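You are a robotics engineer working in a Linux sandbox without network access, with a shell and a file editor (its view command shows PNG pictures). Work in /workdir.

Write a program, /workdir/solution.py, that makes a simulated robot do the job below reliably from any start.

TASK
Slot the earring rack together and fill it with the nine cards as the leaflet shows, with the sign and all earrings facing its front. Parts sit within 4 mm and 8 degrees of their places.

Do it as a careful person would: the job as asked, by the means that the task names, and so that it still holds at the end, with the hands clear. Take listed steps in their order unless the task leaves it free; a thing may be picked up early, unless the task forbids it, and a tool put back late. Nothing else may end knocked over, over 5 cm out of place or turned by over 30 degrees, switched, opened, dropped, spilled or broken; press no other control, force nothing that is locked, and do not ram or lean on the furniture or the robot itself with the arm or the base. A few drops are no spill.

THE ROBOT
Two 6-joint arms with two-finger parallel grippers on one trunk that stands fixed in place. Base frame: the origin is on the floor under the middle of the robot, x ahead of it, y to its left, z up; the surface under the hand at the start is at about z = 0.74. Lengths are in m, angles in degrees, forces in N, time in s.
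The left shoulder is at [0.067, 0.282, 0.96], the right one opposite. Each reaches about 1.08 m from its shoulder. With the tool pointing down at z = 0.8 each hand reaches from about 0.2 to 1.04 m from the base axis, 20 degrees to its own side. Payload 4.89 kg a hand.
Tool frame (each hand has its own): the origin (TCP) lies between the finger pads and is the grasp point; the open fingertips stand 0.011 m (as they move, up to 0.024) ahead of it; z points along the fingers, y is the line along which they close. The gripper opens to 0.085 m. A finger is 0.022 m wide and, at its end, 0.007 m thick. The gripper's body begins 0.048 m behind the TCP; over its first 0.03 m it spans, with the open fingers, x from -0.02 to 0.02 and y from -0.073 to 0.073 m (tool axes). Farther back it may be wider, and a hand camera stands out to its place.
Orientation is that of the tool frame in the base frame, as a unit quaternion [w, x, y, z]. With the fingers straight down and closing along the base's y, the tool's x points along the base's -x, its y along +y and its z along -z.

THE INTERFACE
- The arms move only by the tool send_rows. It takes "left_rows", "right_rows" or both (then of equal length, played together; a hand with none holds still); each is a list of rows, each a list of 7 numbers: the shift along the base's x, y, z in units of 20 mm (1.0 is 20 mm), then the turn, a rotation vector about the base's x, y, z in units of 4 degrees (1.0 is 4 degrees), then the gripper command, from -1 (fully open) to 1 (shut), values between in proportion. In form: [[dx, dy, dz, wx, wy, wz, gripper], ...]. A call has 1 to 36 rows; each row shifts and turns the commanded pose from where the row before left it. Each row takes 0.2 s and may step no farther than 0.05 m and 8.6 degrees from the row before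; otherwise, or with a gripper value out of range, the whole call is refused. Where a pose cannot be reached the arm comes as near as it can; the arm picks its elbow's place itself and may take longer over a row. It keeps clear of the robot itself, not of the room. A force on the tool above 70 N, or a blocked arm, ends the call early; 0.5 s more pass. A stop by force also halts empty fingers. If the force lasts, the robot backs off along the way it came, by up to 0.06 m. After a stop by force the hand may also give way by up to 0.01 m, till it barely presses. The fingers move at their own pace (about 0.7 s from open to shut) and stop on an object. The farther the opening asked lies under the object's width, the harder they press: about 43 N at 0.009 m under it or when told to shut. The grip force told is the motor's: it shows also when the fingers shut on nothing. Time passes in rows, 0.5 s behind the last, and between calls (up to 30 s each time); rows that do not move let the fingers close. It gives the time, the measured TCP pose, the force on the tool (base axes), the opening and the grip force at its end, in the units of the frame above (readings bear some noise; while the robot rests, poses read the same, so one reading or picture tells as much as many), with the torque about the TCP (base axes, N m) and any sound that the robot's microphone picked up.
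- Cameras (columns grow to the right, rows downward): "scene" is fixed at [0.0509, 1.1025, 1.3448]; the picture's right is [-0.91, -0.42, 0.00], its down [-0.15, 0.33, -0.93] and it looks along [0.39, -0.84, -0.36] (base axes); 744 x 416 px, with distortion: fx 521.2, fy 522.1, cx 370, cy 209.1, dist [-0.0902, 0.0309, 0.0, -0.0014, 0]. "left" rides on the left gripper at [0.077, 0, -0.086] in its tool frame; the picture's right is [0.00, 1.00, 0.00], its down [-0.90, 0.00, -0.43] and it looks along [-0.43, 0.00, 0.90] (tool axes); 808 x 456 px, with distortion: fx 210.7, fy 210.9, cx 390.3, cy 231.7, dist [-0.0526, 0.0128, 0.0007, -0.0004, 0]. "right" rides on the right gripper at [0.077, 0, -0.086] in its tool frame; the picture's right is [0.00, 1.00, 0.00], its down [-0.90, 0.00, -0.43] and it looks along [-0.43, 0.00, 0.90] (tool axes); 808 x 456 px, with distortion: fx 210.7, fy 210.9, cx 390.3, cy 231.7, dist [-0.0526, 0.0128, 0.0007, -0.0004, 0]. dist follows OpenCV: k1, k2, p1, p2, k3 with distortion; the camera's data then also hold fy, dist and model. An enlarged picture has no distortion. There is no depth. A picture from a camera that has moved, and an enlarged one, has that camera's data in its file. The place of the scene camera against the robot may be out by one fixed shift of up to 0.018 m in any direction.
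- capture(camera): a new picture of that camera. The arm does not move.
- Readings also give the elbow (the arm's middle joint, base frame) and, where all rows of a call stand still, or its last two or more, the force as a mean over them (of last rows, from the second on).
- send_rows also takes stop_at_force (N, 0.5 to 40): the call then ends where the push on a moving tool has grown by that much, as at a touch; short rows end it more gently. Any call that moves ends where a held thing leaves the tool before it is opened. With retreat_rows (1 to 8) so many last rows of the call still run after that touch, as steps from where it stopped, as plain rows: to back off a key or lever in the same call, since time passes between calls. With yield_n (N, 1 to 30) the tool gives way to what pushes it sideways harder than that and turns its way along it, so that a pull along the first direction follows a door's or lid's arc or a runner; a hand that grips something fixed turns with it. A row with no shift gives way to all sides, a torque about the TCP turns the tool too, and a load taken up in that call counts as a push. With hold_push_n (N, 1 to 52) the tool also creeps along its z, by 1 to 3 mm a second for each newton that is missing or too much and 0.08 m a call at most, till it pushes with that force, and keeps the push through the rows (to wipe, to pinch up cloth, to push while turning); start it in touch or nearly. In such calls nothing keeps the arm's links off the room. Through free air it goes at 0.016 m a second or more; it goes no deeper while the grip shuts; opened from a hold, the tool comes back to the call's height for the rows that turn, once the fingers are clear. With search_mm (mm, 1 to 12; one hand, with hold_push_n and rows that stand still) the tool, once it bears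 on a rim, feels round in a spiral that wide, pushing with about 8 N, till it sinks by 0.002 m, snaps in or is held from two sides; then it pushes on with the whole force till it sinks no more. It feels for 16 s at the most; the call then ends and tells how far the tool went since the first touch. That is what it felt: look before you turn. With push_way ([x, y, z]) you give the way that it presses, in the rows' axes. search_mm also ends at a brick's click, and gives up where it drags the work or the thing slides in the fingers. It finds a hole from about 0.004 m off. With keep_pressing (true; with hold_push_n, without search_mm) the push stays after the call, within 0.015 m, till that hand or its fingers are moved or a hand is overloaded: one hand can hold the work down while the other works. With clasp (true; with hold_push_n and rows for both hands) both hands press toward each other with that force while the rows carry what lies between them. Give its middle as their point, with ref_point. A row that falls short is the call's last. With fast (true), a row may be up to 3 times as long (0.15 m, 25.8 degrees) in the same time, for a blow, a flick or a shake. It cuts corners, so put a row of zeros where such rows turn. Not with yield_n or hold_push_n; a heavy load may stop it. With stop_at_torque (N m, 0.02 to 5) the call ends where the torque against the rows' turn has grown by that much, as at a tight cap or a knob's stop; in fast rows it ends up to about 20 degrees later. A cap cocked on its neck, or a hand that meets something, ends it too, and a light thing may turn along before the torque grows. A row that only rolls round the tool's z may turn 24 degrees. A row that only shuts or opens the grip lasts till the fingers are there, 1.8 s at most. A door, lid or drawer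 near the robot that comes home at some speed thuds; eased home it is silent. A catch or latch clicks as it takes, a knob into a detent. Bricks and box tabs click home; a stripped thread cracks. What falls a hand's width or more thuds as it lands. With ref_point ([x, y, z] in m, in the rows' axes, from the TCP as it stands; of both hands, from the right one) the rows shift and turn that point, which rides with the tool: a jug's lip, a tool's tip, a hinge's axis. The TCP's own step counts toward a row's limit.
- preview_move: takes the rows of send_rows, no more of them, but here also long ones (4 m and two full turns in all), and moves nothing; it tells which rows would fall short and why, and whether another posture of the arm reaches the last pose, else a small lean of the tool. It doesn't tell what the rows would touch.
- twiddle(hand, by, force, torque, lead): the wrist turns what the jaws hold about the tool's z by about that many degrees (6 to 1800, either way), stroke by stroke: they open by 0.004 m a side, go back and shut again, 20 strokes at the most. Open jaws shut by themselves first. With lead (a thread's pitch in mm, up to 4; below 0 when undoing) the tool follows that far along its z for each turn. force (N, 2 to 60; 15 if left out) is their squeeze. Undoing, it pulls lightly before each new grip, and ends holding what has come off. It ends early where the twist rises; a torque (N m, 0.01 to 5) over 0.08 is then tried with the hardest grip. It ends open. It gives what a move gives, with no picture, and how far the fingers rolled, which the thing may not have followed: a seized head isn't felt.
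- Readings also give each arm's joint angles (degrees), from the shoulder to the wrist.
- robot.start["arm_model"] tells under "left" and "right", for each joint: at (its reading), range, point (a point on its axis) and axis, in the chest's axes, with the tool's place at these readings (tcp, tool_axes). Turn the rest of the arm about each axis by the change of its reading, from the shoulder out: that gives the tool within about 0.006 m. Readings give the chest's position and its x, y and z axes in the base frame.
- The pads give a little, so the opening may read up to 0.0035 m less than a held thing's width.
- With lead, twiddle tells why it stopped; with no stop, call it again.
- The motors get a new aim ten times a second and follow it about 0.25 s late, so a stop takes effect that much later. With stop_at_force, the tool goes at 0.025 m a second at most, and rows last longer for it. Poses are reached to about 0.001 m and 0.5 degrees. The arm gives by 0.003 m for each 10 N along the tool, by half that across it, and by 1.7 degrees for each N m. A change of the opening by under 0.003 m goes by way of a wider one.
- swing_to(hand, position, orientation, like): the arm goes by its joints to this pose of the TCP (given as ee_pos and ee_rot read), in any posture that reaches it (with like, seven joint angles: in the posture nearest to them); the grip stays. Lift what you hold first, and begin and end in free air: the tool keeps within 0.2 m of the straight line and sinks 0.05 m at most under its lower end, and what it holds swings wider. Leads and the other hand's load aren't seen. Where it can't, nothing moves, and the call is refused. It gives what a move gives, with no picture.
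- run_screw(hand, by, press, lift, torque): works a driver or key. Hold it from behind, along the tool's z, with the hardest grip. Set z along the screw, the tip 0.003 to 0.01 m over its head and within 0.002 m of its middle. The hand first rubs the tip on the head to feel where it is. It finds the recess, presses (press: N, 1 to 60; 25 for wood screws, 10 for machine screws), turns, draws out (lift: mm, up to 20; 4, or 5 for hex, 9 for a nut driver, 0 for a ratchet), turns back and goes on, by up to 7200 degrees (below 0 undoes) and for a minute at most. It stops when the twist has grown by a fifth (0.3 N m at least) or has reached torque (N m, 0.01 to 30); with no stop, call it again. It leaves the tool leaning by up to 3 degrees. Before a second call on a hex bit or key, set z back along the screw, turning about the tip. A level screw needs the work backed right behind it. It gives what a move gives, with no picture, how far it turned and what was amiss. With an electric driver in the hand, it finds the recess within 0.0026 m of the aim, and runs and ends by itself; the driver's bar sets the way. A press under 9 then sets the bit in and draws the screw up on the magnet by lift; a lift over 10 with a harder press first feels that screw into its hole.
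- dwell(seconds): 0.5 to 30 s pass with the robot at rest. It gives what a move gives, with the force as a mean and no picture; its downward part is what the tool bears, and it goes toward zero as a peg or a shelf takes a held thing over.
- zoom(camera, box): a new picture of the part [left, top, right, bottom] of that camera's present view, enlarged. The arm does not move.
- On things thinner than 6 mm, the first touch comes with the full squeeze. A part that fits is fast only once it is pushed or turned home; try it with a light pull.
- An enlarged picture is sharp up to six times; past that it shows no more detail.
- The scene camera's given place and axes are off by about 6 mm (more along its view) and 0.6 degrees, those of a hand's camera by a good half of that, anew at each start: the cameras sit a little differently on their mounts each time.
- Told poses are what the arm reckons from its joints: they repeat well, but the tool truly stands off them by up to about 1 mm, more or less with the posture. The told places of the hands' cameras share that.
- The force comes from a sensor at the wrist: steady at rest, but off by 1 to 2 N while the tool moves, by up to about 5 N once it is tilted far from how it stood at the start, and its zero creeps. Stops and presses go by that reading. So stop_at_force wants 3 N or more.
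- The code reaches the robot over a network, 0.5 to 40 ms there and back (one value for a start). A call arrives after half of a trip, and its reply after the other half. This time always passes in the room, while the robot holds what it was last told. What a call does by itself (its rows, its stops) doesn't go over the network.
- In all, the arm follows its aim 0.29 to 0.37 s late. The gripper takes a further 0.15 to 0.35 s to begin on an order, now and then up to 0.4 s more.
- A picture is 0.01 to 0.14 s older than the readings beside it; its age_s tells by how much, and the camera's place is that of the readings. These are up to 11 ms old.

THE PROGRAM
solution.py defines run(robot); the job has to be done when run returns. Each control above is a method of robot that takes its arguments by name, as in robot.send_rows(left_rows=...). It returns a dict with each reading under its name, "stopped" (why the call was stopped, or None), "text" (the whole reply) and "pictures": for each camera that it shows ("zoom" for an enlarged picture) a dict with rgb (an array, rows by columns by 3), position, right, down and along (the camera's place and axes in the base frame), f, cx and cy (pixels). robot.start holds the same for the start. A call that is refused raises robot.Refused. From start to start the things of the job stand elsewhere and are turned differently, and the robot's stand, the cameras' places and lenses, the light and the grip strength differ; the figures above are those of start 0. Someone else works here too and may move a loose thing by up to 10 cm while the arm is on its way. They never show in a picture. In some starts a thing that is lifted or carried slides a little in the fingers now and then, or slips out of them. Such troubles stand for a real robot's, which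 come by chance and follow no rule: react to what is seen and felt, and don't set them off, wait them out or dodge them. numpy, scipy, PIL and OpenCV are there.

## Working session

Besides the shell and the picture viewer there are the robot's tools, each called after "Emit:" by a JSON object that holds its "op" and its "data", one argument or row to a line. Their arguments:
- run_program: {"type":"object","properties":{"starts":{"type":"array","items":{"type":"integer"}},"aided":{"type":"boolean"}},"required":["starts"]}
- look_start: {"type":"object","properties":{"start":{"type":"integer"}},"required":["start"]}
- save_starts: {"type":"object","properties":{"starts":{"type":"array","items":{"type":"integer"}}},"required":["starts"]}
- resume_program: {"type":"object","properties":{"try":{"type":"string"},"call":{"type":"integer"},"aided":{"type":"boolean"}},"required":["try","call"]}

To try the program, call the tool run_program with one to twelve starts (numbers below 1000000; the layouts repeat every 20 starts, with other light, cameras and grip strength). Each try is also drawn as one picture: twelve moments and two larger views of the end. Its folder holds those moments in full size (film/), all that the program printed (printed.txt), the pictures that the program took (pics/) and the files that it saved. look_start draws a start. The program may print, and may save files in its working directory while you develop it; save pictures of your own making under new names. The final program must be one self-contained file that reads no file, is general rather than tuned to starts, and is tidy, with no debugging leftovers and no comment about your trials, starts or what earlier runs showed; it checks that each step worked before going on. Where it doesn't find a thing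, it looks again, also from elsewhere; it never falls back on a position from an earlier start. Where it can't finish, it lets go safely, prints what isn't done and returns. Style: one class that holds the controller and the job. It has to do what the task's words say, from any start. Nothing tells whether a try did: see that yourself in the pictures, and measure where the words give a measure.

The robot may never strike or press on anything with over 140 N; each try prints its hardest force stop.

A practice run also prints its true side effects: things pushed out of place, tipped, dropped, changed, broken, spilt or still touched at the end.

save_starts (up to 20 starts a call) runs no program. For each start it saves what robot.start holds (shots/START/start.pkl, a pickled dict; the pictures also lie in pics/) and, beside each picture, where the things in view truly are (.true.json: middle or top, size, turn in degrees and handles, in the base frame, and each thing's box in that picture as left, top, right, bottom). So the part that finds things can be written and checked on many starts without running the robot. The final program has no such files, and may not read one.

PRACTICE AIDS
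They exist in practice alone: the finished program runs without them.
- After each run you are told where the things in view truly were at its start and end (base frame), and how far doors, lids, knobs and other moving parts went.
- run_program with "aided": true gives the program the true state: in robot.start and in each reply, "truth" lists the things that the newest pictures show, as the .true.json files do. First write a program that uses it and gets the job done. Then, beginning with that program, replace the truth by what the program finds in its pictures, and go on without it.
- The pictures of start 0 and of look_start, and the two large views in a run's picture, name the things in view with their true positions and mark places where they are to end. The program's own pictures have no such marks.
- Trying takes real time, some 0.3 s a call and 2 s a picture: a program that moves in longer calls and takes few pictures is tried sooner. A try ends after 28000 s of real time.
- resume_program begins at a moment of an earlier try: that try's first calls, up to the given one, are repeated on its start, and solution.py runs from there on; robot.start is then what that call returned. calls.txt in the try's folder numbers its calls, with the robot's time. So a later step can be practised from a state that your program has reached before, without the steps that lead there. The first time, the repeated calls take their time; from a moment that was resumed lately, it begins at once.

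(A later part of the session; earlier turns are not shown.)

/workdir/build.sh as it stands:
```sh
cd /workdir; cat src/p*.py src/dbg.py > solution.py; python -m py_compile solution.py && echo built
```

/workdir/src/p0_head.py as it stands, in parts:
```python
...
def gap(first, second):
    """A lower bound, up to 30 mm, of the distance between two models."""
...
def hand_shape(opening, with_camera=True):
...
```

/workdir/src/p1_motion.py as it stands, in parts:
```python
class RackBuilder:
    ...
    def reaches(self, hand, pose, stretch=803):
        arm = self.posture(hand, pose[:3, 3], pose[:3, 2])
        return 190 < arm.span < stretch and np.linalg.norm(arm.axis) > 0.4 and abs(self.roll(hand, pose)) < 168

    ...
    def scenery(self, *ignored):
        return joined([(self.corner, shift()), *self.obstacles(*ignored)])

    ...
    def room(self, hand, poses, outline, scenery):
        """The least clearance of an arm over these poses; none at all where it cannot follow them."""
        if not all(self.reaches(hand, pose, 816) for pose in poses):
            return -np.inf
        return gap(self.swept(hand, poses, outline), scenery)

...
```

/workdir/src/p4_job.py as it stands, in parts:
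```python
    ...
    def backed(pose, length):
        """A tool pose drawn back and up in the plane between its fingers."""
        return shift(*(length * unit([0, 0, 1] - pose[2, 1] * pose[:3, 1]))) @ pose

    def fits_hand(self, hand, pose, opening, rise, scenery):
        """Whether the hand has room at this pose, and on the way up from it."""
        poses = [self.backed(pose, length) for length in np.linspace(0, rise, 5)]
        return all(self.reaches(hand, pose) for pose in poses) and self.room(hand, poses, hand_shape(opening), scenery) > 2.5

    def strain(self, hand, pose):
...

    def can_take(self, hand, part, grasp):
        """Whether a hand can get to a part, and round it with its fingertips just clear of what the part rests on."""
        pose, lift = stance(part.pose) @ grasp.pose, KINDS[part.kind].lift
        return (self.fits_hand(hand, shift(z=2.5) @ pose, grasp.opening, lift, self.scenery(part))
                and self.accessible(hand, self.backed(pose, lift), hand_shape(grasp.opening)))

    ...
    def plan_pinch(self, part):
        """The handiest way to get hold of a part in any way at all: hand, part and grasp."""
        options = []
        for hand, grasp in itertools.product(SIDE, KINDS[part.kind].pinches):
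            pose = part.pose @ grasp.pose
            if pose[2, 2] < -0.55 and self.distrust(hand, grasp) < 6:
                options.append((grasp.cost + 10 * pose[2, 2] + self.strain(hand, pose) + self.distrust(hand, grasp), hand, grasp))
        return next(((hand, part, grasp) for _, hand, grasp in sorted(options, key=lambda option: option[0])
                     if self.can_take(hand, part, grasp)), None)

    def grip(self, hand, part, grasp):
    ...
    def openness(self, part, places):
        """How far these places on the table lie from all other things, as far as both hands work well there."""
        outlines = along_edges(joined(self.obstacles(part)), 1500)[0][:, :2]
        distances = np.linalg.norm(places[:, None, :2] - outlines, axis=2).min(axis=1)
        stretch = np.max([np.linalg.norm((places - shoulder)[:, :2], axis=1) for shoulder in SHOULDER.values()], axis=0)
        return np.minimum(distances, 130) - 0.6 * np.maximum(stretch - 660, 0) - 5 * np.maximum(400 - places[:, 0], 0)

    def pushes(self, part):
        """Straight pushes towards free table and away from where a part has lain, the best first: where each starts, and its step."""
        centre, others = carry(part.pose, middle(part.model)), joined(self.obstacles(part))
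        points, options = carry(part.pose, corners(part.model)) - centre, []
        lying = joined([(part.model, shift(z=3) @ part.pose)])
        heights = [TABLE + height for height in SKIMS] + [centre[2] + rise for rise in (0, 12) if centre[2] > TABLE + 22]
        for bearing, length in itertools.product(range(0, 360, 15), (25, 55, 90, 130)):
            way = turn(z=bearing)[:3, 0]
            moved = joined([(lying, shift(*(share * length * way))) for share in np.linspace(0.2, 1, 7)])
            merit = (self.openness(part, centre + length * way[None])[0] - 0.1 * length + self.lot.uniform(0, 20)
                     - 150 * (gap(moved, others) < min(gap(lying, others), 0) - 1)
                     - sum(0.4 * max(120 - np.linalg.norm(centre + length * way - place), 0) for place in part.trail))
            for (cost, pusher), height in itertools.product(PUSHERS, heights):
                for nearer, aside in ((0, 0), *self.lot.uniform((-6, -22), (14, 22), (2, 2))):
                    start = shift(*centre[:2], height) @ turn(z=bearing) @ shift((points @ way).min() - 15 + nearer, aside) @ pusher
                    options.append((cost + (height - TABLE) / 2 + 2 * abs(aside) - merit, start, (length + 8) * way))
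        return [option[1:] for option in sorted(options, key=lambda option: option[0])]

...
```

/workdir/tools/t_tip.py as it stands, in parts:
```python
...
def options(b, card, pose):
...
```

```bash
cd /workdir && sed -n 301,530p src/p4_job.py; cat src/dbg.py
```

```text
        fit = self.fit_warily([view], part.model, tool @ part.held, (1, 2, 1, 1, 0.5, 1), ((3, 5, 0, 0, 0, 3),), self.obstacles(),
                              tool @ part.held @ grasp.pose @ shift(z=18))
        self.note("HANDOVER", other, round(fit.match, 2), fit.moved, "grasp", to_six(grasp.pose), "tools", tool[:3, 2:].T, self.tool(other)[:3, 2])
        part.sure = fit.match > 0.5
        part.pose = fit.pose if part.sure else tool @ part.held
        goal, width = self.corrected(other, stance(part.pose) @ grasp.pose), part.grasp.width
        if not (self.move(other, goal @ shift(z=-35), goal, speed=7, stop_at_force=5) and self.grip(other, part, grasp)):
            self.failed.append((other, grasp))
            part.sure = False
            self.go(other, goal @ shift(z=-STAND_OFF), speed=20)
            raise Setback("the %s hand did not get hold of the %s" % (other, part.name))
        self.set_jaws(hand, width + RELEASE)
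        self.go(hand, self.aim[hand] @ shift(z=-STAND_OFF), speed=20)

    # ------------------------------------------------------------------ putting a part into its seat

    def post_watch(self, hand):
        """Brings the idle hand to where its camera sees the rack's front or back; tells whether it got there."""
        target, side = carry(self.base.pose, [0, 0, 110]), SIDE[hand]
        scenery = joined([(self.scenery(), shift()), (self.keep_out(OTHER[hand]), shift())])
        posts = []
        for bearing, distance in itertools.product(range(65, 156, 10), (400, 470, 540)):
            pose = self.looking(target, side * bearing + 180, 30, distance)
            slant = max(0.8 - abs(np.sin(np.radians(side * bearing - heading(self.base.pose)))), 0)
            if self.reaches(hand, pose) and self.room(hand, [pose], self.outline(hand), scenery) > 22:
                there = np.allclose(pose, self.aim[hand], atol=0.03, rtol=0.02)
                posts.append((10 * slant + abs(bearing - 120) / 45 + abs(distance - 470) / 100 - 2 * there, there, pose))
        return any(there or self.pass_by(hand, pose) for _, there, pose in sorted(posts, key=lambda post: post[0])[:3])

    def second_view(self, hand, points):
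        """The idle hand's picture of these points, put on the footing on which the rack's pose is known."""
        view = self.picture(hand, points, 14)
        fit = self.fit([view], self.group_model(self.base), self.base.pose, (1.5, 1.5, 1.5, 0.05, 0.05, 0.05),
                       (3, 3, 0, 0, 0, 0), self.loads(view))
        if fit.match > 0.4:
            view.told = self.base.pose @ inv(fit.pose) @ view.told
        return view

    def look_at_load(self, hand, seat, watched):
        """Measures the rack, and how the part sits in the fingers; tells whether it sat as it was thought to."""
        part, tool = self.load[hand], self.tool(hand)
        points = np.r_[carry(self.base.pose @ seat, corners(part.model)), carry(tool @ part.held, corners(part.model))]
        views = [self.picture(hand, points, 14)]
        if not self.refit(views, self.base, (2, 2, 0.7, 0.1, 0.1, 0.6), (3, 3, 0, 0, 0, 0)):
            raise Setback("the rack was not where it had been")
        if watched:
            views.append(self.second_view(OTHER[hand], points))
        fit = self.fit_warily(views, part.model, tool @ part.held, (3, 0.5, 5, 0.4, 4, 0.4),
                              ((4, 0, 8, 0, 7, 0), (9, 0, 20, 0, 12, 0)), self.obstacles(), tool @ shift(z=14))
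        self.note('LOAD', part.name, round(fit.match, 2), fit.moved)
        if fit.match > 0.5:
            part.held = inv(tool) @ fit.pose
        return fit.match > 0.5 and np.abs(fit.moved).max() < 3

    def offset(self, hand, seat):
        """The held part's pose against its seat."""
        return to_six(inv(self.base.pose @ seat) @ self.tool(hand) @ self.load[hand].held)

    def place(self, hand, part, seat):
        kind = KINDS[part.kind]
        half = min(np.abs(corners(part.model)[:, :2]).max(), PANEL_XS[1])

        def above(height, aside=(0, 0)):
            return self.base.pose @ seat @ shift(*aside, kind.depth + height) @ inv(part.held)

        self.travel(hand, above(HOVER))
        watched = self.post_watch(OTHER[hand])
        view = self.picture(hand, carry(self.base.pose, corners(BASE)))
        if not self.refit([view], self.base, (3, 3, 0.7, 0.1, 0.1, 1.5), (5, 5, 0, 0, 0, 2)):
            self.find_again(hand, self.base)
            raise Setback("the rack was not where it had been")
        for aside in ((0, 0), (0, 0), (1, 0.5), (-1, -0.5), (-1, 0.5), (1, -0.5)):
            for _ in range(3):
                self.move(hand, self.corrected(hand, above(12)), speed=10, stop_at_force=5)
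                if self.look_at_load(hand, seat, watched):
                    break
            for height in (3.5, 2.5, 2, 2):
                self.move(hand, self.corrected(hand, above(height, aside)), speed=8, stop_at_force=6)
                error = self.offset(hand, seat) - [*aside, 0, 0, 0, 0]
                self.note("error", error)
                if np.hypot(*error[:2]) + half * np.radians(abs(error[5])) < 0.9 or self.now["stopped"]:
                    break
            for force, radius, pace in ((6, 0, 1.4), (11, 0.8, 0.6), (11, 0.8, 0.6)):
                rest = self.offset(hand, seat)[2]
                if rest > 1.8:
                    steps = np.arange(1, (rest + 3.5) / pace + 1)
                    self.play(hand, [shift(radius * np.cos(k), radius * np.sin(k), -pace * k) @ self.aim[hand] for k in steps],
                              stop_at_force=force)
                    self.note("pressed", self.offset(hand, seat))
            if abs(self.offset(hand, seat)[2]) > 1.8:
                self.look_at_load(hand, seat, watched)
            if abs(self.offset(hand, seat)[2]) < 1.8:
                break
        else:
            self.go(hand, above(HOVER), speed=12)
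            self.failed.append((hand, part.grasp))
            part.sure = False
            raise Setback("the %s did not go in" % part.name)
        self.take_seat(part, seat)
        self.let_go(hand, part.pose)
        points = carry(part.pose, corners(part.model))
        view = self.second_view(OTHER[hand], points) if watched else self.picture(hand, points)
        if not self.sits(part, [view]):
            part.host, part.seat, part.astray = None, None, True
            raise Setback("the %s does not seem to sit in its place" % part.name)

    def take_seat(self, part, seat):
        part.host, part.seat, part.pose = self.base, seat, self.base.pose @ seat @ (SAG if part.kind == "card" else shift())

    def sits(self, part, views):
        """Whether these pictures show a part in its seat."""
        fit = self.fit_warily(views, part.model, part.pose, (1, 1, 3, 2, 2, 0.5), ((0, 0, 14, 6, 6, 0),), self.obstacles(part),
                              part.pose @ shift(*middle(part.model)))
        self.note('VERIFY', part.name, round(fit.match, 2), fit.moved)
        return fit.match > 0.45 and np.all(np.abs(fit.moved) < TOLERANCE)

    # ------------------------------------------------------------------ the job

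    def free_seats(self, seats):
        taken = [thing.seat[:3, 3] for thing in self.things if thing.seat is not None]
        return [seat for seat in seats if not any(np.allclose(seat[:3, 3], place) for place in taken)]

    def fetch(self, name, seats):
        """Gets a part of this name into a hand, or at least nearer to that."""
        parts = [thing for thing in self.things if thing.name == name and thing.seat is None]
        parts = [part for part in parts if part.origin is not None] or parts
        part = parts[0]
        if part.astray:
            self.locate(part, seats)
            pivot = shift(*middle(part.model))
            for seat in seats:
                if part.sure and np.all(np.abs(to_six(inv(self.base.pose @ seat @ pivot) @ part.pose @ pivot)) < TOLERANCE):
                    return self.take_seat(part, seat)
        choice = self.plan(parts, seats) or self.plan_pinch(part)
        tipping = not choice and part.kind == "card" and part.pose[2, 1] > 0.9999 and self.plan_tipping(part)
        if choice:
            self.pick(*choice)
        elif tipping:
            self.tip_up(part, tipping)
        elif part.host is None:
            self.nudge(part)
        else:
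            raise Setback("no hand can take a %s" % name)

    def advance(self, name, seats):
        """Takes the next step towards bringing a part of this name into one of these seats."""
        hand = next((hand for hand in SIDE if self.load[hand] is not None), None)
        if hand is None:
            return self.fetch(name, seats)
        part = self.load[hand]
        if not part.sure:
            return self.examine(hand)
        grip = inv(part.held)
        for seat in sorted(seats, key=lambda seat: self.strain(hand, shift(z=HOVER) @ self.base.pose @ seat @ grip)):
            if self.distrust(hand, part.grasp) < 25 and self.can_deliver(hand, part, grip, part.grasp.width, seat, self.aim[hand]):
                return self.place(hand, part, seat)
        return self.hand_over(hand, seats)

    def fill(self, name, seats):
        """Brings one part of this name into one of these seats, and gives up when the same thing keeps going wrong."""
        self.failed, setbacks = [], []
        for _ in range(40):
            try:
                self.advance(name, seats)
            except Setback as setback:
                self.note("SETBACK", setback)
                setbacks.append(str(setback))
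                if setbacks.count(setbacks[-1]) > 5:
                    raise
            if len(self.free_seats(seats)) < len(seats):
                return
        raise Setback("no %s could be brought into its place" % name)

    def inspect(self):
        """Looks the rack over, in which a loose rail or panel shows in what it carries; tells whether all sits well."""
        views = self.views_round(carry(self.base.pose, [0, 0, 100]), 140)
        loose = [part for part in self.things if part.kind in ("card", "sign") and not self.sits(part, views)]
        for part in loose:
            part.host, part.seat, part.astray = None, None, True
        return not loose

    def assemble(self):
        for hand in SIDE:
            self.go(hand, shift(z=max(1080 - self.aim[hand][2, 3], 0)) @ self.aim[hand])
        for hand in SIDE:
            self.go(hand, self.parking(hand))
        self.take_stock()
        for _ in range(3):
            for name, seats in LEAFLET_STEPS:
                while self.free_seats(seats):
                    self.fill(name, self.free_seats(seats))
            if self.inspect():
                return
        raise Setback("not all parts sit as they should")

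    def set_down(self, hand):
        """Lowers what a hand holds onto free table, and lets it go."""
        part, pose = self.load[hand], self.aim[hand]
        foot = np.r_[carry(pose @ part.held, middle(part.model))[:2], carry(pose, corners(self.outline(hand)))[:, 2].min()]
        places = grid(range(360, 761, 40), range(-320, 321, 40), [TABLE + 20])
        for place in places[np.argsort(-self.openness(part, places))[:30]]:
            goal = shift(*(place - foot)) @ pose
            if self.room(hand, [goal], self.outline(hand), self.scenery()) > 10 and self.make_way(hand, goal):
                self.move(hand, shift(z=-25) @ goal, speed=5, stop_at_force=4)
                return self.let_go(hand, self.tool(hand) @ part.held)
        raise Setback("there is no room to set the %s down" % part.name)

    def run(self):
        troubles = (Setback, self.robot.Refused)
        try:
            self.assemble()
            print("The rack is put together and holds all nine cards.")
        except troubles as trouble:
            missing = dict.fromkeys(name for name, seats in LEAFLET_STEPS if self.free_seats(seats))
            print("Not finished: %s. Not in place: %s." % (trouble, ", ".join(missing)))
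        for hand in SIDE:
            try:
                self.aim[hand] = self.tool(hand)
                if self.load[hand] is not None:
                    self.set_down(hand)
                self.park(hand)
            except troubles as trouble:
                print("The %s hand is not clear: %s." % (hand, trouble))


import pickle as _pk, time as _tm, traceback as _tb, inspect as _in
np.set_printoptions(precision=2, suppress=True, linewidth=200)
class Dbg(RackBuilder):
    count = 0
    def __init__(self, robot):
        self.log = open('log.txt', 'w'); self.t0 = _tm.time(); self.calls = 0; self.depth = 0; self.fits = []
        super().__init__(robot)
    def note(self, *a):
        print(f'[{self.calls} t{self.now["time"]:.0f} r{_tm.time()-self.t0:.0f}]', *a, file=self.log, flush=True)
    def prepared(self, hand, picture, opening):
        view = super().prepared(hand, picture, opening)
        self.count += 1; self.calls += 1
        view.id = self.count
        pic = dict(picture); pic['rgb'] = cv2.imencode('.jpg', picture['rgb'], [1, 97, cv2.IMWRITE_JPEG_SAMPLING_FACTOR, cv2.IMWRITE_JPEG_SAMPLING_FACTOR_444])[1]
        _pk.dump((hand, pic, opening, dict(self.mount), self.state()), open(f'v{self.count:03d}.pkl', 'wb'))
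        return view
    def state(self):
        ix = lambda t: next((i for i, o in enumerate(self.things) if o is t), None)
        return dict(things=[{**{k: v for k, v in vars(t).items() if k not in ('model', 'host', 'grasp')}, 'grasp': t.grasp and dict(vars(t.grasp)), 'host': ix(t.host), 'origin': t.origin and (ix(t.origin[0]), t.origin[1])} for t in self.things],
                    load={h: ix(p) for h, p in self.load.items()}, table=self.table_colour, walls=(self.corner.centres[1, 0] - self.corner.halves[1, 0], self.corner.centres[2, 1] + self.corner.halves[2, 1]), truth=self.now.get('truth'))
    def fit(self, views, model, pose, spread, search=None, screens=(), frame=None):
        f = super().fit(views, model, pose, spread, search, screens, frame)
        who = _in.stack(0)[1].function
        self.note('  fit', who, 'v', [v.id for v in views][:3], f'm{f.match:.2f}', 'moved', f.moved)
        self.fits.append((who, [v.id for v in views], model, pose, f.pose, list(screens), spread, search, frame))
        return f
    def play(self, hand, poses, **options):
        self.calls += (len(poses) + 35) // 36; ok = None; had = any(p is not None for p in self.load.values())
        try:
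            ok = super().play(hand, poses, **options)
        finally:
            n = self.now
            if not ok or options or had or len(poses) == 1:
                self.note('  play', hand[0], len(poses), options or '', 'err', to_six(inv(poses[-1]) @ self.tool(hand)), 'F', np.array(n[hand + '_ft_force']), 'T', np.array(n[hand + '_wrist_torque']), f'w{self.opening("left"):.1f}/{self.opening("right"):.1f}', n['stopped'] or '')
            self.watch_truth()
            for line in n['text'].split('\n'):
                if any(k in line.lower() for k in ('sound', 'heard', 'thud', 'click', 'short', 'slid', 'slip')): self.note('  TEXT', line[:300])
        return ok
    known = None
    def watch_truth(self):
        T = self.now.get('truth')
        if not T: return
        if self.known is None: self.known = []
        for t in T:
            c = np.array(t['centre']) * 1000
            if not any(k in t['name'] for k in ('rack', 'panel', 'rail', 'card', 'sign')): continue
            held = [h for h, p in self.load.items() if p is not None and p.kind in t['name'] and np.linalg.norm(carry(self.tool(h) @ p.held, corners(p.model).max(0) * [0, 0, .5]) - c) < 15]
            if held:
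                h = held[0]; p = self.load[h]
                self.note('    held', carry(inv(self.tool(h) @ p.held), c) - corners(p.model).max(0) * [0, 0, .5], t['tilt'])
                continue
            if not any(n == t['name'] and np.linalg.norm(c - k) < 4 for n, k in self.known):
                if self.things: self.note('  TRUTH', t['name'], c, t['yaw'], t['tilt'])
                self.known.append((t['name'], c))
    def calibrate(self, hand):
        super().calibrate(hand); self.note('CAL', hand, to_six(self.mount[hand]), to_six(self.base.pose))
    def pick(self, hand, part, grasp):
        self.note('PICK', part.name, part.pose[:3, 3], hand, 'tip', (grasp.pose @ shift(z=24))[:3, 3], 'z', grasp.pose[:3, 2], 'w', grasp.width, 'world z', (part.pose @ grasp.pose)[:3, 2])
        super().pick(hand, part, grasp)
    def tip_up(self, card, t):
        self.note('TIP_UP', t.hand, t.side, card.pose[:3, 3]); super().tip_up(card, t)
    def take_seat(self, part, seat):
        self.note('SEATED', part.name, seat[:3, 3]); super().take_seat(part, seat)
    def fill(self, name, seats):
        self.steps = 0
        try: super().fill(name, seats)
        except Setback as e:
            self.note('GAVE UP', name, e); print('GAVE UP', name, e, 'call', self.calls); raise
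    steps = 0
    def advance(self, name, seats):
        self.steps += 1
        if CAP and self.steps > CAP: raise Setback('capped')
        return super().advance(name, seats)
    dice = None
    def follow(self, hand, poses, **options):
        part = self.load[hand]
        if self.dice is None: self.dice = np.random.default_rng(int(1e5 * abs(self.robot.start['left_ee_pos'][1])) + SEED)
        if part is not None and len(poses) > 14 and _in.stack(0)[4].function == 'place' and not hasattr(part, 'dropped'):
            part.dropped = True
            if self.dice.uniform() < DROP.get(part.kind, 0):
                steps = np.cumsum([np.linalg.norm((a - b)[:3, 3]) + 3 for a, b in zip(poses, poses[1:])])
                k = int(np.searchsorted(steps, self.dice.uniform(*DROP_AT) * steps[-1]))
                self.note('FORCED DROP', part.name, poses[k][:3, 3])
                send, self.load[hand] = self.robot.send_rows, None
                class R:
                    n = 0
                    def send_rows(r, **o):
                        for row in o[hand + '_rows']:
                            r.n += 1
                            if r.n >= k: row[6] = 1 - 2 * (part.grasp.width + 9) / OPEN
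                        return send(**o)
                robot, self.robot = self.robot, R()
                self.play(hand, poses[:k + 3]); self.robot = robot
                self.load[hand] = part; self.play(hand, [self.aim[hand]] * 4)
                poses = poses[k + 3:]
        super().follow(hand, poses, **options)


DROP, DROP_AT, SEED, CAP = {}, (0.05, 0.95), 0, 20
def run(robot):
    b = Dbg(robot)
    finish(b, b.run)


def finish(b, job):
    try:
        job()
    except Exception:
        print(_tb.format_exc()[-200:]); b.note(_tb.format_exc())
        try:
            for h in SIDE: b.play(h, [b.aim[h]] * 4); b.picture(h)
        except Exception: pass
    _pk.dump([(w, i, dict(vars(m)), p, q, [(dict(vars(a)), c) for a, c in s], sp, se, fr) for w, i, m, p, q, s, sp, se, fr in b.fits], open('fits.pkl', 'wb'))
    print('t', b.now['time'], 'pics', b.count, 'real', round(_tm.time() - b.t0))
```

```bash
cd /workdir && cat tools/lg.sh; sh tools/lg.sh 021_start29 | cut -c1-230 | grep -v "play" | head -70; cat tools/t_rest.py
```

```text
# compact log filter: lg.sh run
sed -e 's/doubt.*//' -e 's/ T \[[^]]*\]//' -e "s/{'stop_at_force': /SF/" -e 's/stopped in row/STOP/' -e 's/(left hand): the force on the tool changed.*//' -e 's/(right hand): the force on the tool changed.*//' -e 's/  */ /g' -e 's/ r[0-9]*\]/]/' -e 's/\[ /[/g' /workdir/runs/$1/log.txt
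[1 t467] TRUTH rack base [484. -57. 749.] 98.0 0
[1 t467] TRUTH stepped side panel [472. 27. 846.] 98.0 0
[1 t467] TRUTH stepped side panel [496. -141. 846.] 98.0 0
[1 t467] TRUTH slotted rail [531. -50. 782.] -82.0 0
[1 t467] TRUTH black earring card [535. -50. 815.] 98.0 3
[1 t467] TRUTH black earring card [525. 14. 815.] 98.0 1
[1 t467] TRUTH black earring card [709. 350. 784.] -82.0 32
[1 t467] TRUTH slotted rail [492. -56. 812.] -82.0 0
[1 t467] TRUTH white earring card [651. 360. 779.] -82.0 2
[1 t467] TRUTH white earring card [701. 294. 779.] -82.0 2
[1 t467] TRUTH white earring card [750. 228. 779.] -82.0 2
[1 t467] TRUTH slotted rail [452. -61. 842.] -82.0 0
[1 t467] TRUTH brown earring card [671. 217. 779.] -82.0 2
[1 t467] TRUTH brown earring card [691. 365. 779.] -82.0 2
[1 t467] TRUTH brown earring card [740. 299. 779.] -82.0 2
[1 t467] TRUTH green sign [819. -238. 769.] -91.0 0
[10 t490] fit refit v [1, 2, 3] m0.00 moved [0. 0. 0. 0. 0. 0.]
[10 t490] fit refit v [1, 2, 3] m0.66 moved [0.23 0.25 0.37 -0. 0.02 0.19]
[10 t490] fit refit v [1, 2, 3] m0.00 moved [0. 0. 0. 0. 0. 0.]
[10 t490] fit refit v [1, 2, 3] m0.87 moved [-0.16 -0.44 -0.2 -0.04 0.13 0.03]
[10 t490] fit locate v [1, 2, 3] m0.82 moved [0.27 -0.46 -0.31 -0.74 -0.89 -0.36]
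[10 t490] fit locate v [1, 2, 3] m0.67 moved [0.04 -0.67 -6.95 0.37 0.41 1.4 ]
[10 t490] fit locate v [1, 2, 3] m0.56 moved [-0. -0.34 3.97 -0.01 0. 0.56]
[10 t490] fit locate v [1, 2, 3] m0.37 moved [-0.79 -0.19 -0.08 -0.06 -1.07 -0.42]
[10 t490] fit locate v [1, 2, 3] m0.41 moved [1.04 1.19 -0.4 -1.44 0.42 0.51]
[10 t490] fit locate v [1, 2, 3] m0.46 moved [-0.96 -0.61 0.12 -0.24 1.51 2.43]
[10 t490] HUNT black card [(0.4, 0.82, array([711., 349., 785.])), (0.25, 0.67, array([713., 349., 783.])), (0.24, 0.56, array([717., 350., 776.]))] 1.1195790547005675
[10 t490] fit best_turn v [1, 2, 3] m0.81 moved [-0. -0.01 -0.03 -0.02 -0.02 -0.02]
[10 t490] fit best_turn v [1, 2, 3] m0.82 moved [0. -0. -0. -0. -0.01 -0. ]
[10 t490] fit best_turn v [1, 2, 3] m0.81 moved [0. -0.01 -0.04 -0.02 -0.03 -0.01]
[10 t490] fit best_turn v [1, 2, 3] m0.81 moved [-0. -0. -0.01 -0. -0.01 -0. ]
[10 t490] TURNS [0.11 0.59 0.1 0.42] [0.81 0.82 0.81 0.81]
[10 t490] LOCATE black card [711.26 349.14 784.79] y [0.84 0.11 0.53] z [0.52 0.07 -0.85] False False
[10 t490] NUDGE left [711.28 390.1 787.64] [8.54 -31.88 0. ] z [0.25 0.07 -0.97] y [-0.26 0.97 0. ]
[13 t518] TRUTH black earring card [716. 328. 782.] -85.0 40
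[13 t518] TRUTH white earring card [701. 288. 783.] -82.0 13
[14 t520] TRUTH black earring card [717. 336. 778.] -104.0 48
[24 t542] fit refit v [6, 7, 8] m0.00 moved [0. 0. 0. 0. 0. 0.]
[24 t542] fit refit v [6, 7, 8] m0.74 moved [-0.16 -0.47 1.38 -0.07 -0.03 -0.08]
[24 t542] fit refit v [6, 7, 8] m0.00 moved [0. 0. 0. 0. 0. 0.]
[24 t542] fit refit v [6, 7, 8] m0.80 moved [-0.11 0.34 0.16 0.12 -0.09 0.05]
[24 t542] fit locate v [6, 7, 8] m0.80 moved [-0.05 0.13 0.65 0.27 -0.17 0.09]
[24 t542] fit locate v [6, 7, 8] m0.54 moved [0.46 -0.98 -0.42 -0.92 -1.13 -0.46]
[24 t542] fit locate v [6, 7, 8] m0.51 moved [-0.11 -0.12 -0.73 0.36 -0.41 -0.78]
[24 t542] fit locate v [6, 7, 8] m0.50 moved [-0.17 -0.66 -2.87 -0.87 -0.11 0.03]
[24 t542] fit locate v [6, 7, 8] m0.44 moved [0.1 -0.42 -0.93 -2.09 0.09 0.68]
[24 t542] fit locate v [6, 7, 8] m0.43 moved [0.17 -0.21 3.02 0.16 1.99 1.2 ]
[24 t542] HUNT black card [(0.41, 0.8, array([718., 335., 780.])), (0.24, 0.54, array([715., 336., 783.])), (0.23, 0.51, array([724., 333., 774.]))] 1.1135152467733906
[24 t542] fit best_turn v [6, 7, 8] m0.81 moved [0. -0.01 0.01 -0.06 -0.03 0.02]
[24 t542] fit best_turn v [6, 7, 8] m0.81 moved [0. -0.01 0.01 -0.06 -0.03 0.02]
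[24 t542] fit best_turn v [6, 7, 8] m0.81 moved [0. -0.01 0.01 -0.06 -0.03 0.02]
[24 t542] fit best_turn v [6, 7, 8] m0.81 moved [0. -0. 0. -0.01 -0.01 0.02]
[24 t542] TURNS [0.42 0.11 0.41 0.1 ] [0.81 0.81 0.81 0.81]
[24 t542] LOCATE black card [718.41 334.79 779.78] y [0.65 -0.16 0.74] z [0.72 -0.18 -0.67] False False
[24 t542] NUDGE left [718.41 377.43 779.78] [-0. -63. 0.] z [0. -0. -1.] y [0. 1. 0.]
[27 t583] TRUTH black earring card [713. 315. 781.] -92.0 45
[27 t583] TRUTH white earring card [648. 352. 779.] -82.0 2
[27 t583] TRUTH white earring card [699. 276. 785.] -81.0 24
[27 t583] TRUTH white earring card [748. 222. 779.] -82.0 2
[27 t583] TRUTH brown earring card [669. 210. 779.] -82.0 2
[27 t583] TRUTH brown earring card [688. 358. 779.] -82.0 2
[27 t583] TRUTH brown earring card [739. 292. 779.] -82.0 1
[38 t607] fit refit v [11, 12, 13] m0.00 moved [0. 0. 0. 0. 0. 0.]
[38 t607] fit refit v [11, 12, 13] m0.75 moved [-0.06 0.01 0.08 -0.03 -0.02 0.05]
[38 t607] fit refit v [11, 12, 13] m0.00 moved [0. 0. 0. 0. 0. 0.]
[38 t607] fit refit v [11, 12, 13] m0.79 moved [-2.24 -6.65 -0.12 0.03 -0.19 0.4 ]
[38 t607] fit locate v [11, 12, 13] m0.82 moved [0.11 -0.15 0.18 0.68 -0.8 0.31]
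[38 t607] fit locate v [11, 12, 13] m0.40 moved [0.57 -0.04 -1.3 -0. 1.2 2.13]
[38 t607] fit locate v [11, 12, 13] m0.31 moved [-0.26 -0.82 -0.98 1.83 -1.74 -1.5 ]
[38 t607] fit locate v [11, 12, 13] m0.40 moved [-1.34 0.35 -1.66 0.26 0.77 0.05]
from cases import *
def scene(c):
    b,V,part=setup(c,False); b.things=[t for t in b.things if not ('card' in t.name and t.kind=='card' and t.host is None and t is not part)]
    if 'walls' not in V[0].state: b.corner=corner_shape(990,-590)
    part.pose=c.pose; part.astray=False; part.sure=False
    if part.pose[2,1]>0.998:
        ctr=carry(part.pose,middle(CARD)); part.pose=shift(*ctr)@turn(z=heading(part.pose))@turn(x=90)@shift(*-middle(CARD))
    fake(b); return b,part
if __name__=='__main__':
  k,n=map(int,sys.argv[1:3])
  for c in pickle.load(open('rest.pkl','rb'))[k::n]:
    if sys.argv[3:] and f'{c.run[2:]}@{c.call}' not in sys.argv[3:]: continue
    b,part=scene(c); t0=time.time(); got=[]; b.note=lambda *a:got.append(a); ctr=carry(part.pose,middle(CARD)); up=part.pose[2,1]
    p=b.plan_pinch(part); r='pinch w%.0f z%.2f'%(p[2].width,(part.pose@p[2].pose)[2,2]) if p else None
    if not r and part.pose[2,1]>0.9999 and b.plan_tipping(part): r='tip'
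    if not r:
        try:
            b.nudge(part); a=next(g for g in got if g[0]=='NUDGE'); r=f'push h{a[2][2]-740:.0f} len{np.linalg.norm(a[3]):.0f} lean{np.degrees(np.arccos(min(-a[5][2],1))):.0f}'
        except Setback as e: r='NONE'
    print(f'{c.run[2:]}@{c.call}',ctr.round(),f'up{up:.2f}',r,round(time.time()-t0),flush=True)
```

```bash
cd /workdir && cp -r src src_bak_023 && python3 - <<'E'
import re
p='src/p4_job.py'; s=open(p).read()
s=s.replace('''    def fits_hand(self, hand, pose, opening, rise, scenery):
        """Whether the hand has room at this pose, and on the way up from it."""
        poses = [self.backed(pose, length) for length in np.linspace(0, rise, 5)]
        return all(self.reaches(hand, pose) for pose in poses) and self.room(hand, poses, hand_shape(opening), scenery) > 2.5
''','''    def fits_hand(self, hand, pose, opening, rise, scenery, margin=2.5):
        """Whether the hand has room at this pose, and on the way up from it."""
        poses = [self.backed(pose, length) for length in np.linspace(0, rise, 5)]
        return all(self.reaches(hand, pose) for pose in poses) and self.room(hand, poses, hand_shape(opening), scenery) > margin
''')
s=s.replace('''    def can_take(self, hand, part, grasp):''','''    def can_take(self, hand, part, grasp, margin=2.5):''')
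s=s.replace('''grasp.opening, lift, self.scenery(part))
                and self.accessible''','''grasp.opening, lift, self.scenery(part), margin)
                and self.accessible''')
s=s.replace('''        return next(((hand, part, grasp) for _, hand, grasp in sorted(options, key=lambda option: option[0])
                     if self.can_take(hand, part, grasp)), None)
''','''        options.sort(key=lambda option: option[0])
        return next(((hand, part, grasp) for margin in (2.5, 1) for _, hand, grasp in options
                     if self.can_take(hand, part, grasp, margin)), None)
''')
s=s.replace('''            merit = (self.openness(part, centre + length * way[None])[0] - 0.1 * length + self.lot.uniform(0, 20)
                     - 150 * (gap(moved, others) < min(gap(lying, others), 0) - 1)
                     - sum(''','''            if gap(moved, others) < min(gap(lying, others), 0) - 1:
                continue
            merit = (self.openness(part, centre + length * way[None])[0] - 0.1 * length + self.lot.uniform(0, 20)
                     - sum(''')
open(p,'w').write(s)
E
sh build.sh; cd tools; (timeout 560 python3 t_rest.py 0 2 > /tmp/r0.txt 2>&1 &  timeout 560 python3 t_rest.py 1 2 > /tmp/r1.txt 2>&1; wait); cat /tmp/r0.txt /tmp/r1.txt | awk '{print}' | cut -c1-100
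```

```text
built
5_start0@434 [678. 257. 753.] up-0.94 pinch w32 z-0.94 0
5_start1@236 [661.  45. 764.] up1.00 push h21 len63 lean18 1
5_start1@268 [660.  25. 759.] up0.80 push h19 len138 lean0 1
5_start1@324 [663.  82. 765.] up1.00 push h22 len98 lean15 1
5_start1@355 [678.  52. 764.] up1.00 push h21 len63 lean18 1
5_start1@431 [746. -15. 749.] up0.99 push h2 len98 lean0 1
5_start1@568 [619. 191. 750.] up0.95 push h23 len138 lean36 1
5_start1@1594 [702.  -9. 759.] up0.90 push h2 len138 lean0 1
5_start2@234 [678. 109. 741.] up-1.00 pinch w32 z-1.00 0
5_start2@297 [621. 129. 754.] up0.91 push h21 len63 lean18 1
5_start2@790 [678. 140. 745.] up1.00 tip 0
5_start2@859 [604.  51. 754.] up0.92 push h7 len33 lean23 1
5_start2@1187 [541.  70. 762.] up0.98 push h19 len138 lean0 2
5_start3@287 [511. 145. 757.] up0.88 push h19 len63 lean0 1
5_start7@233 [640.  40. 745.] up1.00 push h5 len138 lean15 1
5_start7@264 [467.   4. 745.] up1.00 tip 1
5_start8@200 [610.  67. 751.] up-0.96 push h5 len138 lean15 1
5_start13@151 [602. 159. 752.] up0.95 push h19 len138 lean0 1
5_start13@834 [708. 194. 753.] up0.94 push h5 len63 lean15 2
5_start13@984 [705. 160. 750.] up0.97 push h2 len63 lean0 1
5_start13@1059 [700. 120. 745.] up1.00 push h5 len138 lean15 1
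5_start13@1204 [625. 155. 760.] up0.90 push h19 len138 lean0 1
5_start13@1855 [665. 119. 755.] up0.77 push h2 len138 lean0 1
5_start14@391 [704. 211. 752.] up0.92 push h19 len138 lean0 1
5_start14@1331 [604. 113. 745.] up1.00 tip 0
5_start14@1451 [656.  51. 745.] up1.00 tip 0
5_start14@2172 [732.  69. 748.] up0.96 push h2 len138 lean0 1
5_start14@2235 [687.  35. 745.] up1.00 tip 0
5_start17@256 [612. 108. 749.] up0.97 push h2 len138 lean0 0
5_start17@306 [534. 218. 752.] up0.96 push h21 len138 lean18 1
5_start17@1253 [548. 197. 761.] up0.90 push h19 len138 lean0 1
5_start17@1283 [536. 194. 754.] up0.97 push h19 len138 lean0 1
5_start17@1313 [406.  95. 752.] up1.00 tip 1
5_start17@1373 [383.  74. 749.] up0.98 push h2 len33 lean0 1
8_start24@244 [540. -62. 789.] up0.33 push h27 len33 lean35 19
8_start26@333 [543. 156. 751.] up-0.96 pinch w32 z-0.96 0
8_start27@185 [ 566. -212.  745.] up1.00 tip 0
8_start27@217 [ 426. -111.  745.] up1.00 tip 0
8_start28@231 [635.  82. 754.] up0.81 push h19 len138 lean0 1
8_start28@401 [640. -51. 788.] up0.41 NONE 21
8_start30@248 [520. 317. 775.] up-0.65 pinch w32 z-0.95 0
5_start1@168 [570. -27. 754.] up-0.92 pinch w32 z-0.92 0
5_start1@252 [675.  44. 763.] up1.00 push h22 len98 lean15 2
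5_start1@295 [720.   5. 753.] up0.88 push h19 len98 lean0 1
5_start1@340 [677.  89. 764.] up1.00 push h22 len33 lean15 2
5_start1@398 [741. -13. 748.] up0.99 push h2 len98 lean0 1
5_start1@497 [ 787. -133.  745.] up1.00 tip 0
5_start1@1536 [701. -10. 759.] up0.89 push h2 len138 lean0 1
5_start2@203 [647.  94. 749.] up-0.92 pinch w32 z-0.92 0
5_start2@281 [562. 102. 764.] up1.00 push h21 len63 lean18 1
5_start2@310 [628. 144. 753.] up0.94 push h5 len63 lean15 1
5_start2@805 [682. 127. 745.] up1.00 tip 0
5_start2@1024 [494.  18. 751.] up0.96 push h7 len138 lean23 2
5_start3@272 [477. 123. 764.] up1.00 tip 0
5_start3@354 [514. 138. 753.] up0.94 push h19 len63 lean0 1
5_start7@249 [594.  39. 745.] up1.00 push h4 len138 lean18 1
5_start8@174 [621.  68. 751.] up-0.97 push h5 len138 lean15 1
5_start12@255 [664. -91. 821.] up0.60 push h101 len98 lean39 2
5_start13@763 [461. 123. 745.] up1.00 tip 0
5_start13@969 [704. 170. 751.] up0.96 push h2 len63 lean0 1
5_start13@1044 [706. 132. 745.] up1.00 push h4 len33 lean18 1
5_start13@1089 [675. 113. 745.] up1.00 push h5 len138 lean15 1
5_start13@1786 [559. 200. 757.] up0.67 pinch w1 z-0.74 0
5_start14@366 [728. 203. 762.] up1.00 push h23 len138 lean36 1
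5_start14@1316 [622. 174. 745.] up1.00 tip 0
5_start14@1346 [600. 100. 745.] up1.00 tip 0
5_start14@1616 [585.  95. 745.] up1.00 tip 0
5_start14@2220 [673.  36. 745.] up1.00 tip 0
5_start17@223 [623. 108. 750.] up0.97 push h2 len138 lean0 0
5_start17@281 [568. 219. 763.] up1.00 push h23 len138 lean36 1
5_start17@1238 [604. 230. 764.] up1.00 tip 0
5_start17@1268 [543. 204. 759.] up0.93 push h19 len138 lean0 1
5_start17@1298 [425. 130. 752.] up1.00 tip 0
5_start17@1328 [395.  87. 752.] up1.00 tip 1
8_start20@374 [647. 332. 757.] up-1.00 pinch w32 z-1.00 0
8_start26@308 [574. 158. 757.] up-1.00 push h22 len138 lean15 1
8_start27@171 [ 685. -169.  752.] up0.95 push h2 len138 lean0 1
8_start27@203 [ 471. -134.  745.] up1.00 push h4 len63 lean18 1
8_start27@296 [637.  28. 752.] up0.94 push h7 len33 lean23 6
8_start28@246 [509.  75. 745.] up1.00 tip 0
8_start29@192 [711. 349. 786.] up0.54 pinch w1 z-0.73 0
```

```bash
cd /workdir && cat exp/one.py; python3 tools/mk_resume.py exp/one.py 018_start29@192
```

```text
def experiment(b):
    for part in b.things:
        if part.origin is not None and part.seat is None and all(part is not p for p in b.load.values()): part.astray = True
    name, seats = next((name, seats) for name, seats in LEAFLET_STEPS if b.free_seats(seats))
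    b.fill(name, b.free_seats(seats))
    for h in SIDE: b.park(h)
018_start29@192 view 59 t 461
ok
```

Emit:
{"op": "resume_program", "data": {
  "try": "018_start29",
  "call": 192,
  "aided": true
}}

```text
start 29: the program ran to its end; ended at 1006 s after 169 calls; force stops 0; side effects: none; picture: runs/024_start29/film.png
truly, at the start (base frame, m): rack base middle [0.484, -0.057, 0.749], turned 98.0 degrees; stepped side panel middle [0.872, 0.286, 0.846], turned -83.0 degrees; stepped side panel middle [0.878, 0.232, 0.846], turned -83.0 degrees; slotted rail middle [0.467, -0.312, 0.751], turned -109.0 degrees; black earring card middle [0.661, 0.288, 0.779], turned -82.0 degrees; black earring card middle [0.71, 0.222, 0.779], turned -82.0 degrees; black earring card middle [0.731, 0.37, 0.779], turned -82.0 degrees; slotted rail middle [0.662, -0.227, 0.751], turned -82.0 degrees; white earring card middle [0.651, 0.36, 0.779], turned -82.0 degrees; white earring card middle [0.701, 0.294, 0.779], turned -82.0 degrees; white earring card middle [0.75, 0.228, 0.779], turned -82.0 degrees; slotted rail middle [0.719, -0.221, 0.751], turned -92.0 degrees; brown earring card middle [0.671, 0.217, 0.779], turned -82.0 degrees; brown earring card middle [0.691, 0.365, 0.779], turned -82.0 degrees; brown earring card middle [0.74, 0.299, 0.779], turned -82.0 degrees; green sign middle [0.819, -0.238, 0.769], turned -91.0 degrees
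truly, at the end (base frame, m): rack base middle [0.484, -0.057, 0.749], turned 98.0 degrees; stepped side panel middle [0.472, 0.027, 0.846], turned 98.0 degrees; stepped side panel middle [0.496, -0.141, 0.846], turned 98.0 degrees; slotted rail middle [0.532, -0.05, 0.782], turned -82.0 degrees; black earring card middle [0.536, -0.05, 0.815], turned 98.0 degrees; black earring card middle [0.525, 0.014, 0.815], turned 98.0 degrees; black earring card middle [0.544, -0.113, 0.815], turned 98.0 degrees; slotted rail middle [0.492, -0.056, 0.812], turned -82.0 degrees; white earring card middle [0.615, 0.183, 0.784], turned -43.0 degrees; white earring card middle [0.692, 0.164, 0.779], turned -44.0 degrees; white earring card middle [0.771, 0.144, 0.779], turned -44.0 degrees; slotted rail middle [0.452, -0.061, 0.842], turned -82.0 degrees; brown earring card middle [0.716, 0.086, 0.779], turned -44.0 degrees; brown earring card middle [0.617, 0.102, 0.743], turned -13.0 degrees; brown earring card middle [0.719, 0.194, 0.779], turned -44.0 degrees; green sign middle [0.819, -0.238, 0.769], turned -91.0 degrees
t 1006.4 pics 57 real 616
```

```bash
cd /workdir && sh build.sh; sh tools/lg.sh 024_start29 | cut -c1-200 | grep -v " fit " | sed -n 16,120p
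```

```text
built
[1 t466] TRUTH green sign [819. -238. 769.] -91.0 0
[10 t489] HUNT black card [(0.4, 0.83, array([711., 349., 785.])), (0.24, 0.83, array([711., 349., 785.])), (0.25, 0.57, array([715., 350., 779.]))] 1.1273306673866208
[10 t489] TURNS [0.12 0.62 0.13 0.62] [0.83 0.84 0.84 0.83]
[10 t489] LOCATE black card [711.03 349.18 785.48] y [0.83 0.11 0.54] z [-0.53 -0.07 0.84] False False
[10 t489] PICK black card [728.13 351.31 758.52] left tip [13.22 0. 54.1 ] z [-0.26 0. -0.97] w 1.4 world z [0.48 0.32 -0.81]
[13 t511] play l 10 SF7} err [0.77 -0.94 -0.47 -0.21 -0.02 -0.14] F [1.3 0. 0.8] w12.8/32.3 
[14 t512] play l 1 err [0.91 -0.82 -0.6 0.04 -0.11 -0.04] F [-0.5 -0.4 0.5] w3.5/32.3 
[15 t515] play l 5 SF14} err [-0.01 -1.41 -0.5 0.13 -0.18 -0.05] F [0.9 0.7 -1.2] w3.2/32.3 
[15 t515] held [-1.72 -2.76 -0.4 ] 29
[15 t515] TRUTH white earring card [659. 354. 808.] -84.0 11
[15 t515] TRUTH white earring card [706. 288. 798.] -84.0 11
[15 t515] TRUTH white earring card [754. 222. 788.] -84.0 11
[15 t515] TRUTH brown earring card [675. 213. 784.] -84.0 11
[15 t515] TRUTH brown earring card [696. 364. 816.] -84.0 8
[15 t515] TRUTH brown earring card [746. 292. 800.] -84.0 11
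[17 t522] play l 1 err [1.03 -0.79 -0.93 -0.02 -0.07 -0.12] F [0.7 -0.6 0.3] w12.8/32.3 
[17 t522] TRUTH black earring card [582. 144. 743.] -110.0 92
[17 t522] TRUTH white earring card [615. 183. 784.] -43.0 15
[17 t522] TRUTH white earring card [692. 165. 779.] -44.0 1
[17 t522] TRUTH white earring card [771. 144. 779.] -44.0 2
[17 t522] TRUTH brown earring card [716. 86. 779.] -44.0 2
[17 t522] TRUTH brown earring card [619. 105. 743.] -18.0 90
[17 t522] TRUTH brown earring card [719. 194. 779.] -44.0 2
[17 t522] play l 26 err [1.03 -0.79 -0.93 -0.02 -0.07 -0.12] F [0.7 -0.6 0.3] w12.8/32.3 
[17 t522] SETBACK the black card slipped out of the fingers
[18 t524] play l 2 SF10} err [0.81 -0.66 -1.04 -0.02 -0.07 -0.12] F [0.3 -0.6 -0.2] w12.8/32.3 
[28 t548] HUNT black card [(0.64, 0.89, array([582., 143., 746.]))] 1.4322820901870728
[28 t548] TURNS [0.49 0.19 0.49 0.19] [0.89 0.89 0.89 0.89]
[28 t548] LOCATE black card [581.7 142.75 745.1 ] y [-0. 0. 1.] z [-0.93 0.36 -0. ] False False
[28 t548] TIP_UP right 1 [611.5 131.08 745.1 ]
[34 t582] play r 20 SF3.5} err [-0.07 -4.15 -3.93 -0.02 0.08 -0.08] F [-0.2 -0.3 1.5] w20.0/0.0 STOP 15 
[34 t582] TRUTH black earring card [582. 143. 747.] -109.0 95
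[36 t582] TIPPED 0.3870967741935484 [1.29 -3.72 -0.24 1.43 0.26 14.45]
[38 t586] SETBACK the black card could not be taken by its raised edge
[50 t620] HUNT black card [(0.69, 0.93, array([582., 143., 746.]))] 1.5171757516789526
[50 t620] TURNS [0.54 0.23 0.53 0.23] [0.93 0.93 0.93 0.93]
[50 t620] LOCATE black card [581.94 143.36 745.1 ] y [-0. -0. 1.] z [-0.94 0.33 -0. ] False False
[50 t620] NUDGE left [628.93 130.77 741.8 ] [-133.3 35.72 0. ] z [-0. -0. -1.] y [0.97 -0.26 0. ]
[53 t643] play l 11 SF4} err [0.97 0.17 -15.09 0.27 0.21 -0.34] F [0.2 -0.1 0.9] w0.0/0.0 STOP 9 
[64 t670] HUNT black card [(0.66, 0.94, array([582., 143., 746.]))] 1.4900260200518618
[64 t670] TURNS [0.54 0.24 0.54 0.24] [0.94 0.94 0.94 0.94]
[64 t670] LOCATE black card [581.88 143.37 745.1 ] y [-0. 0. 1.] z [-0.95 0.32 -0. ] False False
[64 t670] TIP_UP right 1 [612.17 133.04 745.1 ]
[69 t701] play r 20 SF3.5} err [1.29 -2.83 -4.09 0.31 -0.03 0.03] F [-0.3 -0.2 1.2] w20.0/0.0 STOP 16 
[71 t701] TIPPED 0.3821138211382114 [0.75 -1.17 0.16 0.31 -0.02 16.18]
[73 t706] SETBACK the black card could not be taken by its raised edge
[85 t739] HUNT black card [(0.66, 0.93, array([582., 143., 746.]))] 1.4848754512660698
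[85 t739] TURNS [0.53 0.22 0.52 0.22] [0.93 0.93 0.93 0.93]
[85 t739] LOCATE black card [582.01 143.69 745.1 ] y [-0. 0. 1.] z [-0.95 0.31 -0. ] False False
[85 t739] NUDGE left [628.56 131.22 741.8 ] [-133.3 35.72 0. ] z [-0. -0. -1.] y [0.97 -0.26 0. ]
[88 t763] play l 10 SF4} err [1.06 -0.96 -2.6 0.1 -0.5 -0.09] F [0.8 0.7 1.7] w0.0/0.0 STOP 10 
[88 t763] TRUTH brown earring card [620. 105. 747.] -19.0 74
[89 t770] play l 26 SF5} err [-0.43 0.01 0.4 0. -0. -0. ] F [0.9 0.6 0.7] w0.0/0.0 
[89 t770] TRUTH black earring card [460. 181. 744.] -105.0 95
[100 t795] HUNT black card [(0.71, 0.96, array([460., 180., 746.]))] 1.561752574848679
[100 t795] TURNS [0.55 0.25 0.56 0.25] [0.96 0.96 0.96 0.96]
[100 t795] LOCATE black card [459.69 180.17 745.1 ] y [0. -0. 1.] z [-0.96 0.26 0. ] False False
[100 t795] TIP_UP right 1 [490.55 171.69 745.1 ]
[105 t823] play r 20 SF3.5} err [1.93 -0.01 -1.75 -0.08 0.45 0.18] F [0.1 0.2 0.2] w20.0/0.0 STOP 16 
[107 t823] TIPPED 0.4861111111111111 [-5.4 1.09 -0.91 1. -0.14 -5.89]
[109 t828] SETBACK the black card could not be taken by its raised edge
[120 t858] HUNT black card [(0.68, 0.84, array([462., 183., 746.]))] 1.4252122338001545
[120 t858] TURNS [0.44 0.14 0.44 0.14] [0.84 0.84 0.84 0.84]
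[120 t858] LOCATE black card [461.69 183.01 745.1 ] y [0. 0. 1.] z [-0.96 0.29 0. ] False False
[120 t858] TIP_UP right 1 [492.32 173.77 745.1 ]
[126 t890] play r 20 SF3.5} err [-0.39 -0.94 -2.81 -0.1 -0.32 0.31] F [-0.5 -0.8 1.1] w20.0/0.0 STOP 17 
[126 t890] TRUTH black earring card [462. 180. 752.] -107.0 90
[128 t890] TIPPED 0.797752808988764 [-0.06 -0.64 -1.02 0.39 0.07 -2.69]
[130 t896] play l 11 SF5} err [-0.72 0.13 0.15 -0.23 -0.37 0.02] F [1.5 -0.4 -0.8] w20.0/0.0 
[131 t897] play l 1 err [-0.72 0.13 0.15 0.34 -0.2 0.31] F [0.8 0.3 -0.6] w1.3/0.0 
[132 t900] play r 8 err [-0.23 0.3 -0.03 0. 0. 0. ] F [-0.2 -0.1 -0.7] w1.3/0.0 
[132 t900] held [-0.96 -2.73 -0.52] 90
[133 t902] play l 7 err [-0.86 -0.09 0.81 -0.1 -0.33 0.17] F [0.9 -0.8 -1.4] w1.3/0.0 
[133 t902] held [-1.85 -2.6 -1.03] 90
[135 t914] play r 54 err [0.21 -0.06 -0.13 -0.11 0. -0.46] F [0. 0.4 -0.3] w1.3/0.0 
[135 t914] held [-1.26 -3.41 -0.9 ] 90
[137 t923] play l 37 err [0.69 0.02 0.68 0.04 -0.12 0.17] F [0.6 0.9 -0.5] w1.3/0.0 
[137 t923] held [-2.04 -2.3 0.17] 115
[138 t930] play r 29 err [-0.07 0.79 0.02 -0.04 0.21 -0.06] F [0.2 -1.8 -0.5] w1.3/0.0 
[138 t930] held [-2.04 -2.3 0.17] 115
[140 t930] EXAMINE black card 0.97 [-0.17 -0.3 -1.3 0.25 -0.33 0.16]
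[140 t930] TURNS [0.36 0.24 0.36 0.96] [0.97 0.97 0.97 0.97]
[141 t936] play l 25 err [-0.78 -0.97 0.7 -0.1 -0.26 0.41] F [1.1 -0.7 0.1] w1.3/0.0 
[141 t936] held [-0.18 -1.79 -1.88] 61
[143 t947] play r 41 err [-0.26 -0.25 -0.25 0.27 0.11 -0.39] F [0.4 -1.8 -0.4] w1.3/16.8 
[143 t947] held [-0.12 -1.74 -1.79] 61
[144 t948] play r 6 err [-0.05 0.13 -0.22 -0.09 -0.04 -0.75] F [0.5 -2.3 -0.1] w1.3/16.8 
[144 t948] held [-0.1 -1.84 -1.69] 61
[145 t948] HANDOVER right 0.39 [0. -0.9 0.01 -0.03 -0. -0.26] grasp [8. 0. 74. 0. 180. 0.] tools [[0.3 -0.5 -0.82]
 [643.51 15.91 937.11]] [0.13 0.86 -0.49]
[146 t952] play r 13 SF5} err [-0.09 -0.3 -0.86 -0.1 0.09 -0.32] F [0.6 -2.1 -0.3] w1.3/16.8 
[146 t952] held [-0.12 -1.74 -1.79] 61
[147 t954] play r 1 err [-0.09 0.01 -0.87 -0.16 0.01 -0.37] F [2.6 -1.8 0.1] w1.3/1.3 
[147 t954] held [-0.43 -2.22 -1.76] 61
[148 t955] play l 1 err [-0.75 -1.03 0.53 0.06 -0.26 0.37] F [0.9 -1.3 1. ] w10.9/1.3 
[148 t955] held [-0.36 -2.69 -1.77] 61
[149 t958] play l 10 err [-0.84 -1.18 0.72 0.06 -0.26 0.37] F [1. -1.6 0.6] w10.9/1.3 
[149 t958] held [-0.43 -2.61 -1.64] 61
[150 t962] play r 19 err [-0.86 -0.13 0.15 0.29 -0.02 -0.3 ] F [-0.1 -1.4 -0.5] w10.9/1.3 
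[150 t962] held [-0.75 -3.04 -0.9 ] 46
[151 t968] play l 27 err [1.93 0.76 0.13 -0.12 -0.33 0.31] F [0.9 -0.6 0.3] w10.9/1.3 
[151 t968] held [-0.69 -3.08 -0.97] 46
[153 t968] EXAMINE black card 0.93 [-0.4 -0.35 1.13 0.05 0.21 -0.01]
[153 t968] TURNS [0.5 0.23 0.5 0.92] [0.93 0.93 0.93 0.93]
[155 t980] play r 50 err [0.4 0.55 -1.09 -0.14 -0.07 -0.52] F [0.2 0. 0.5] w10.9/1.3 
```

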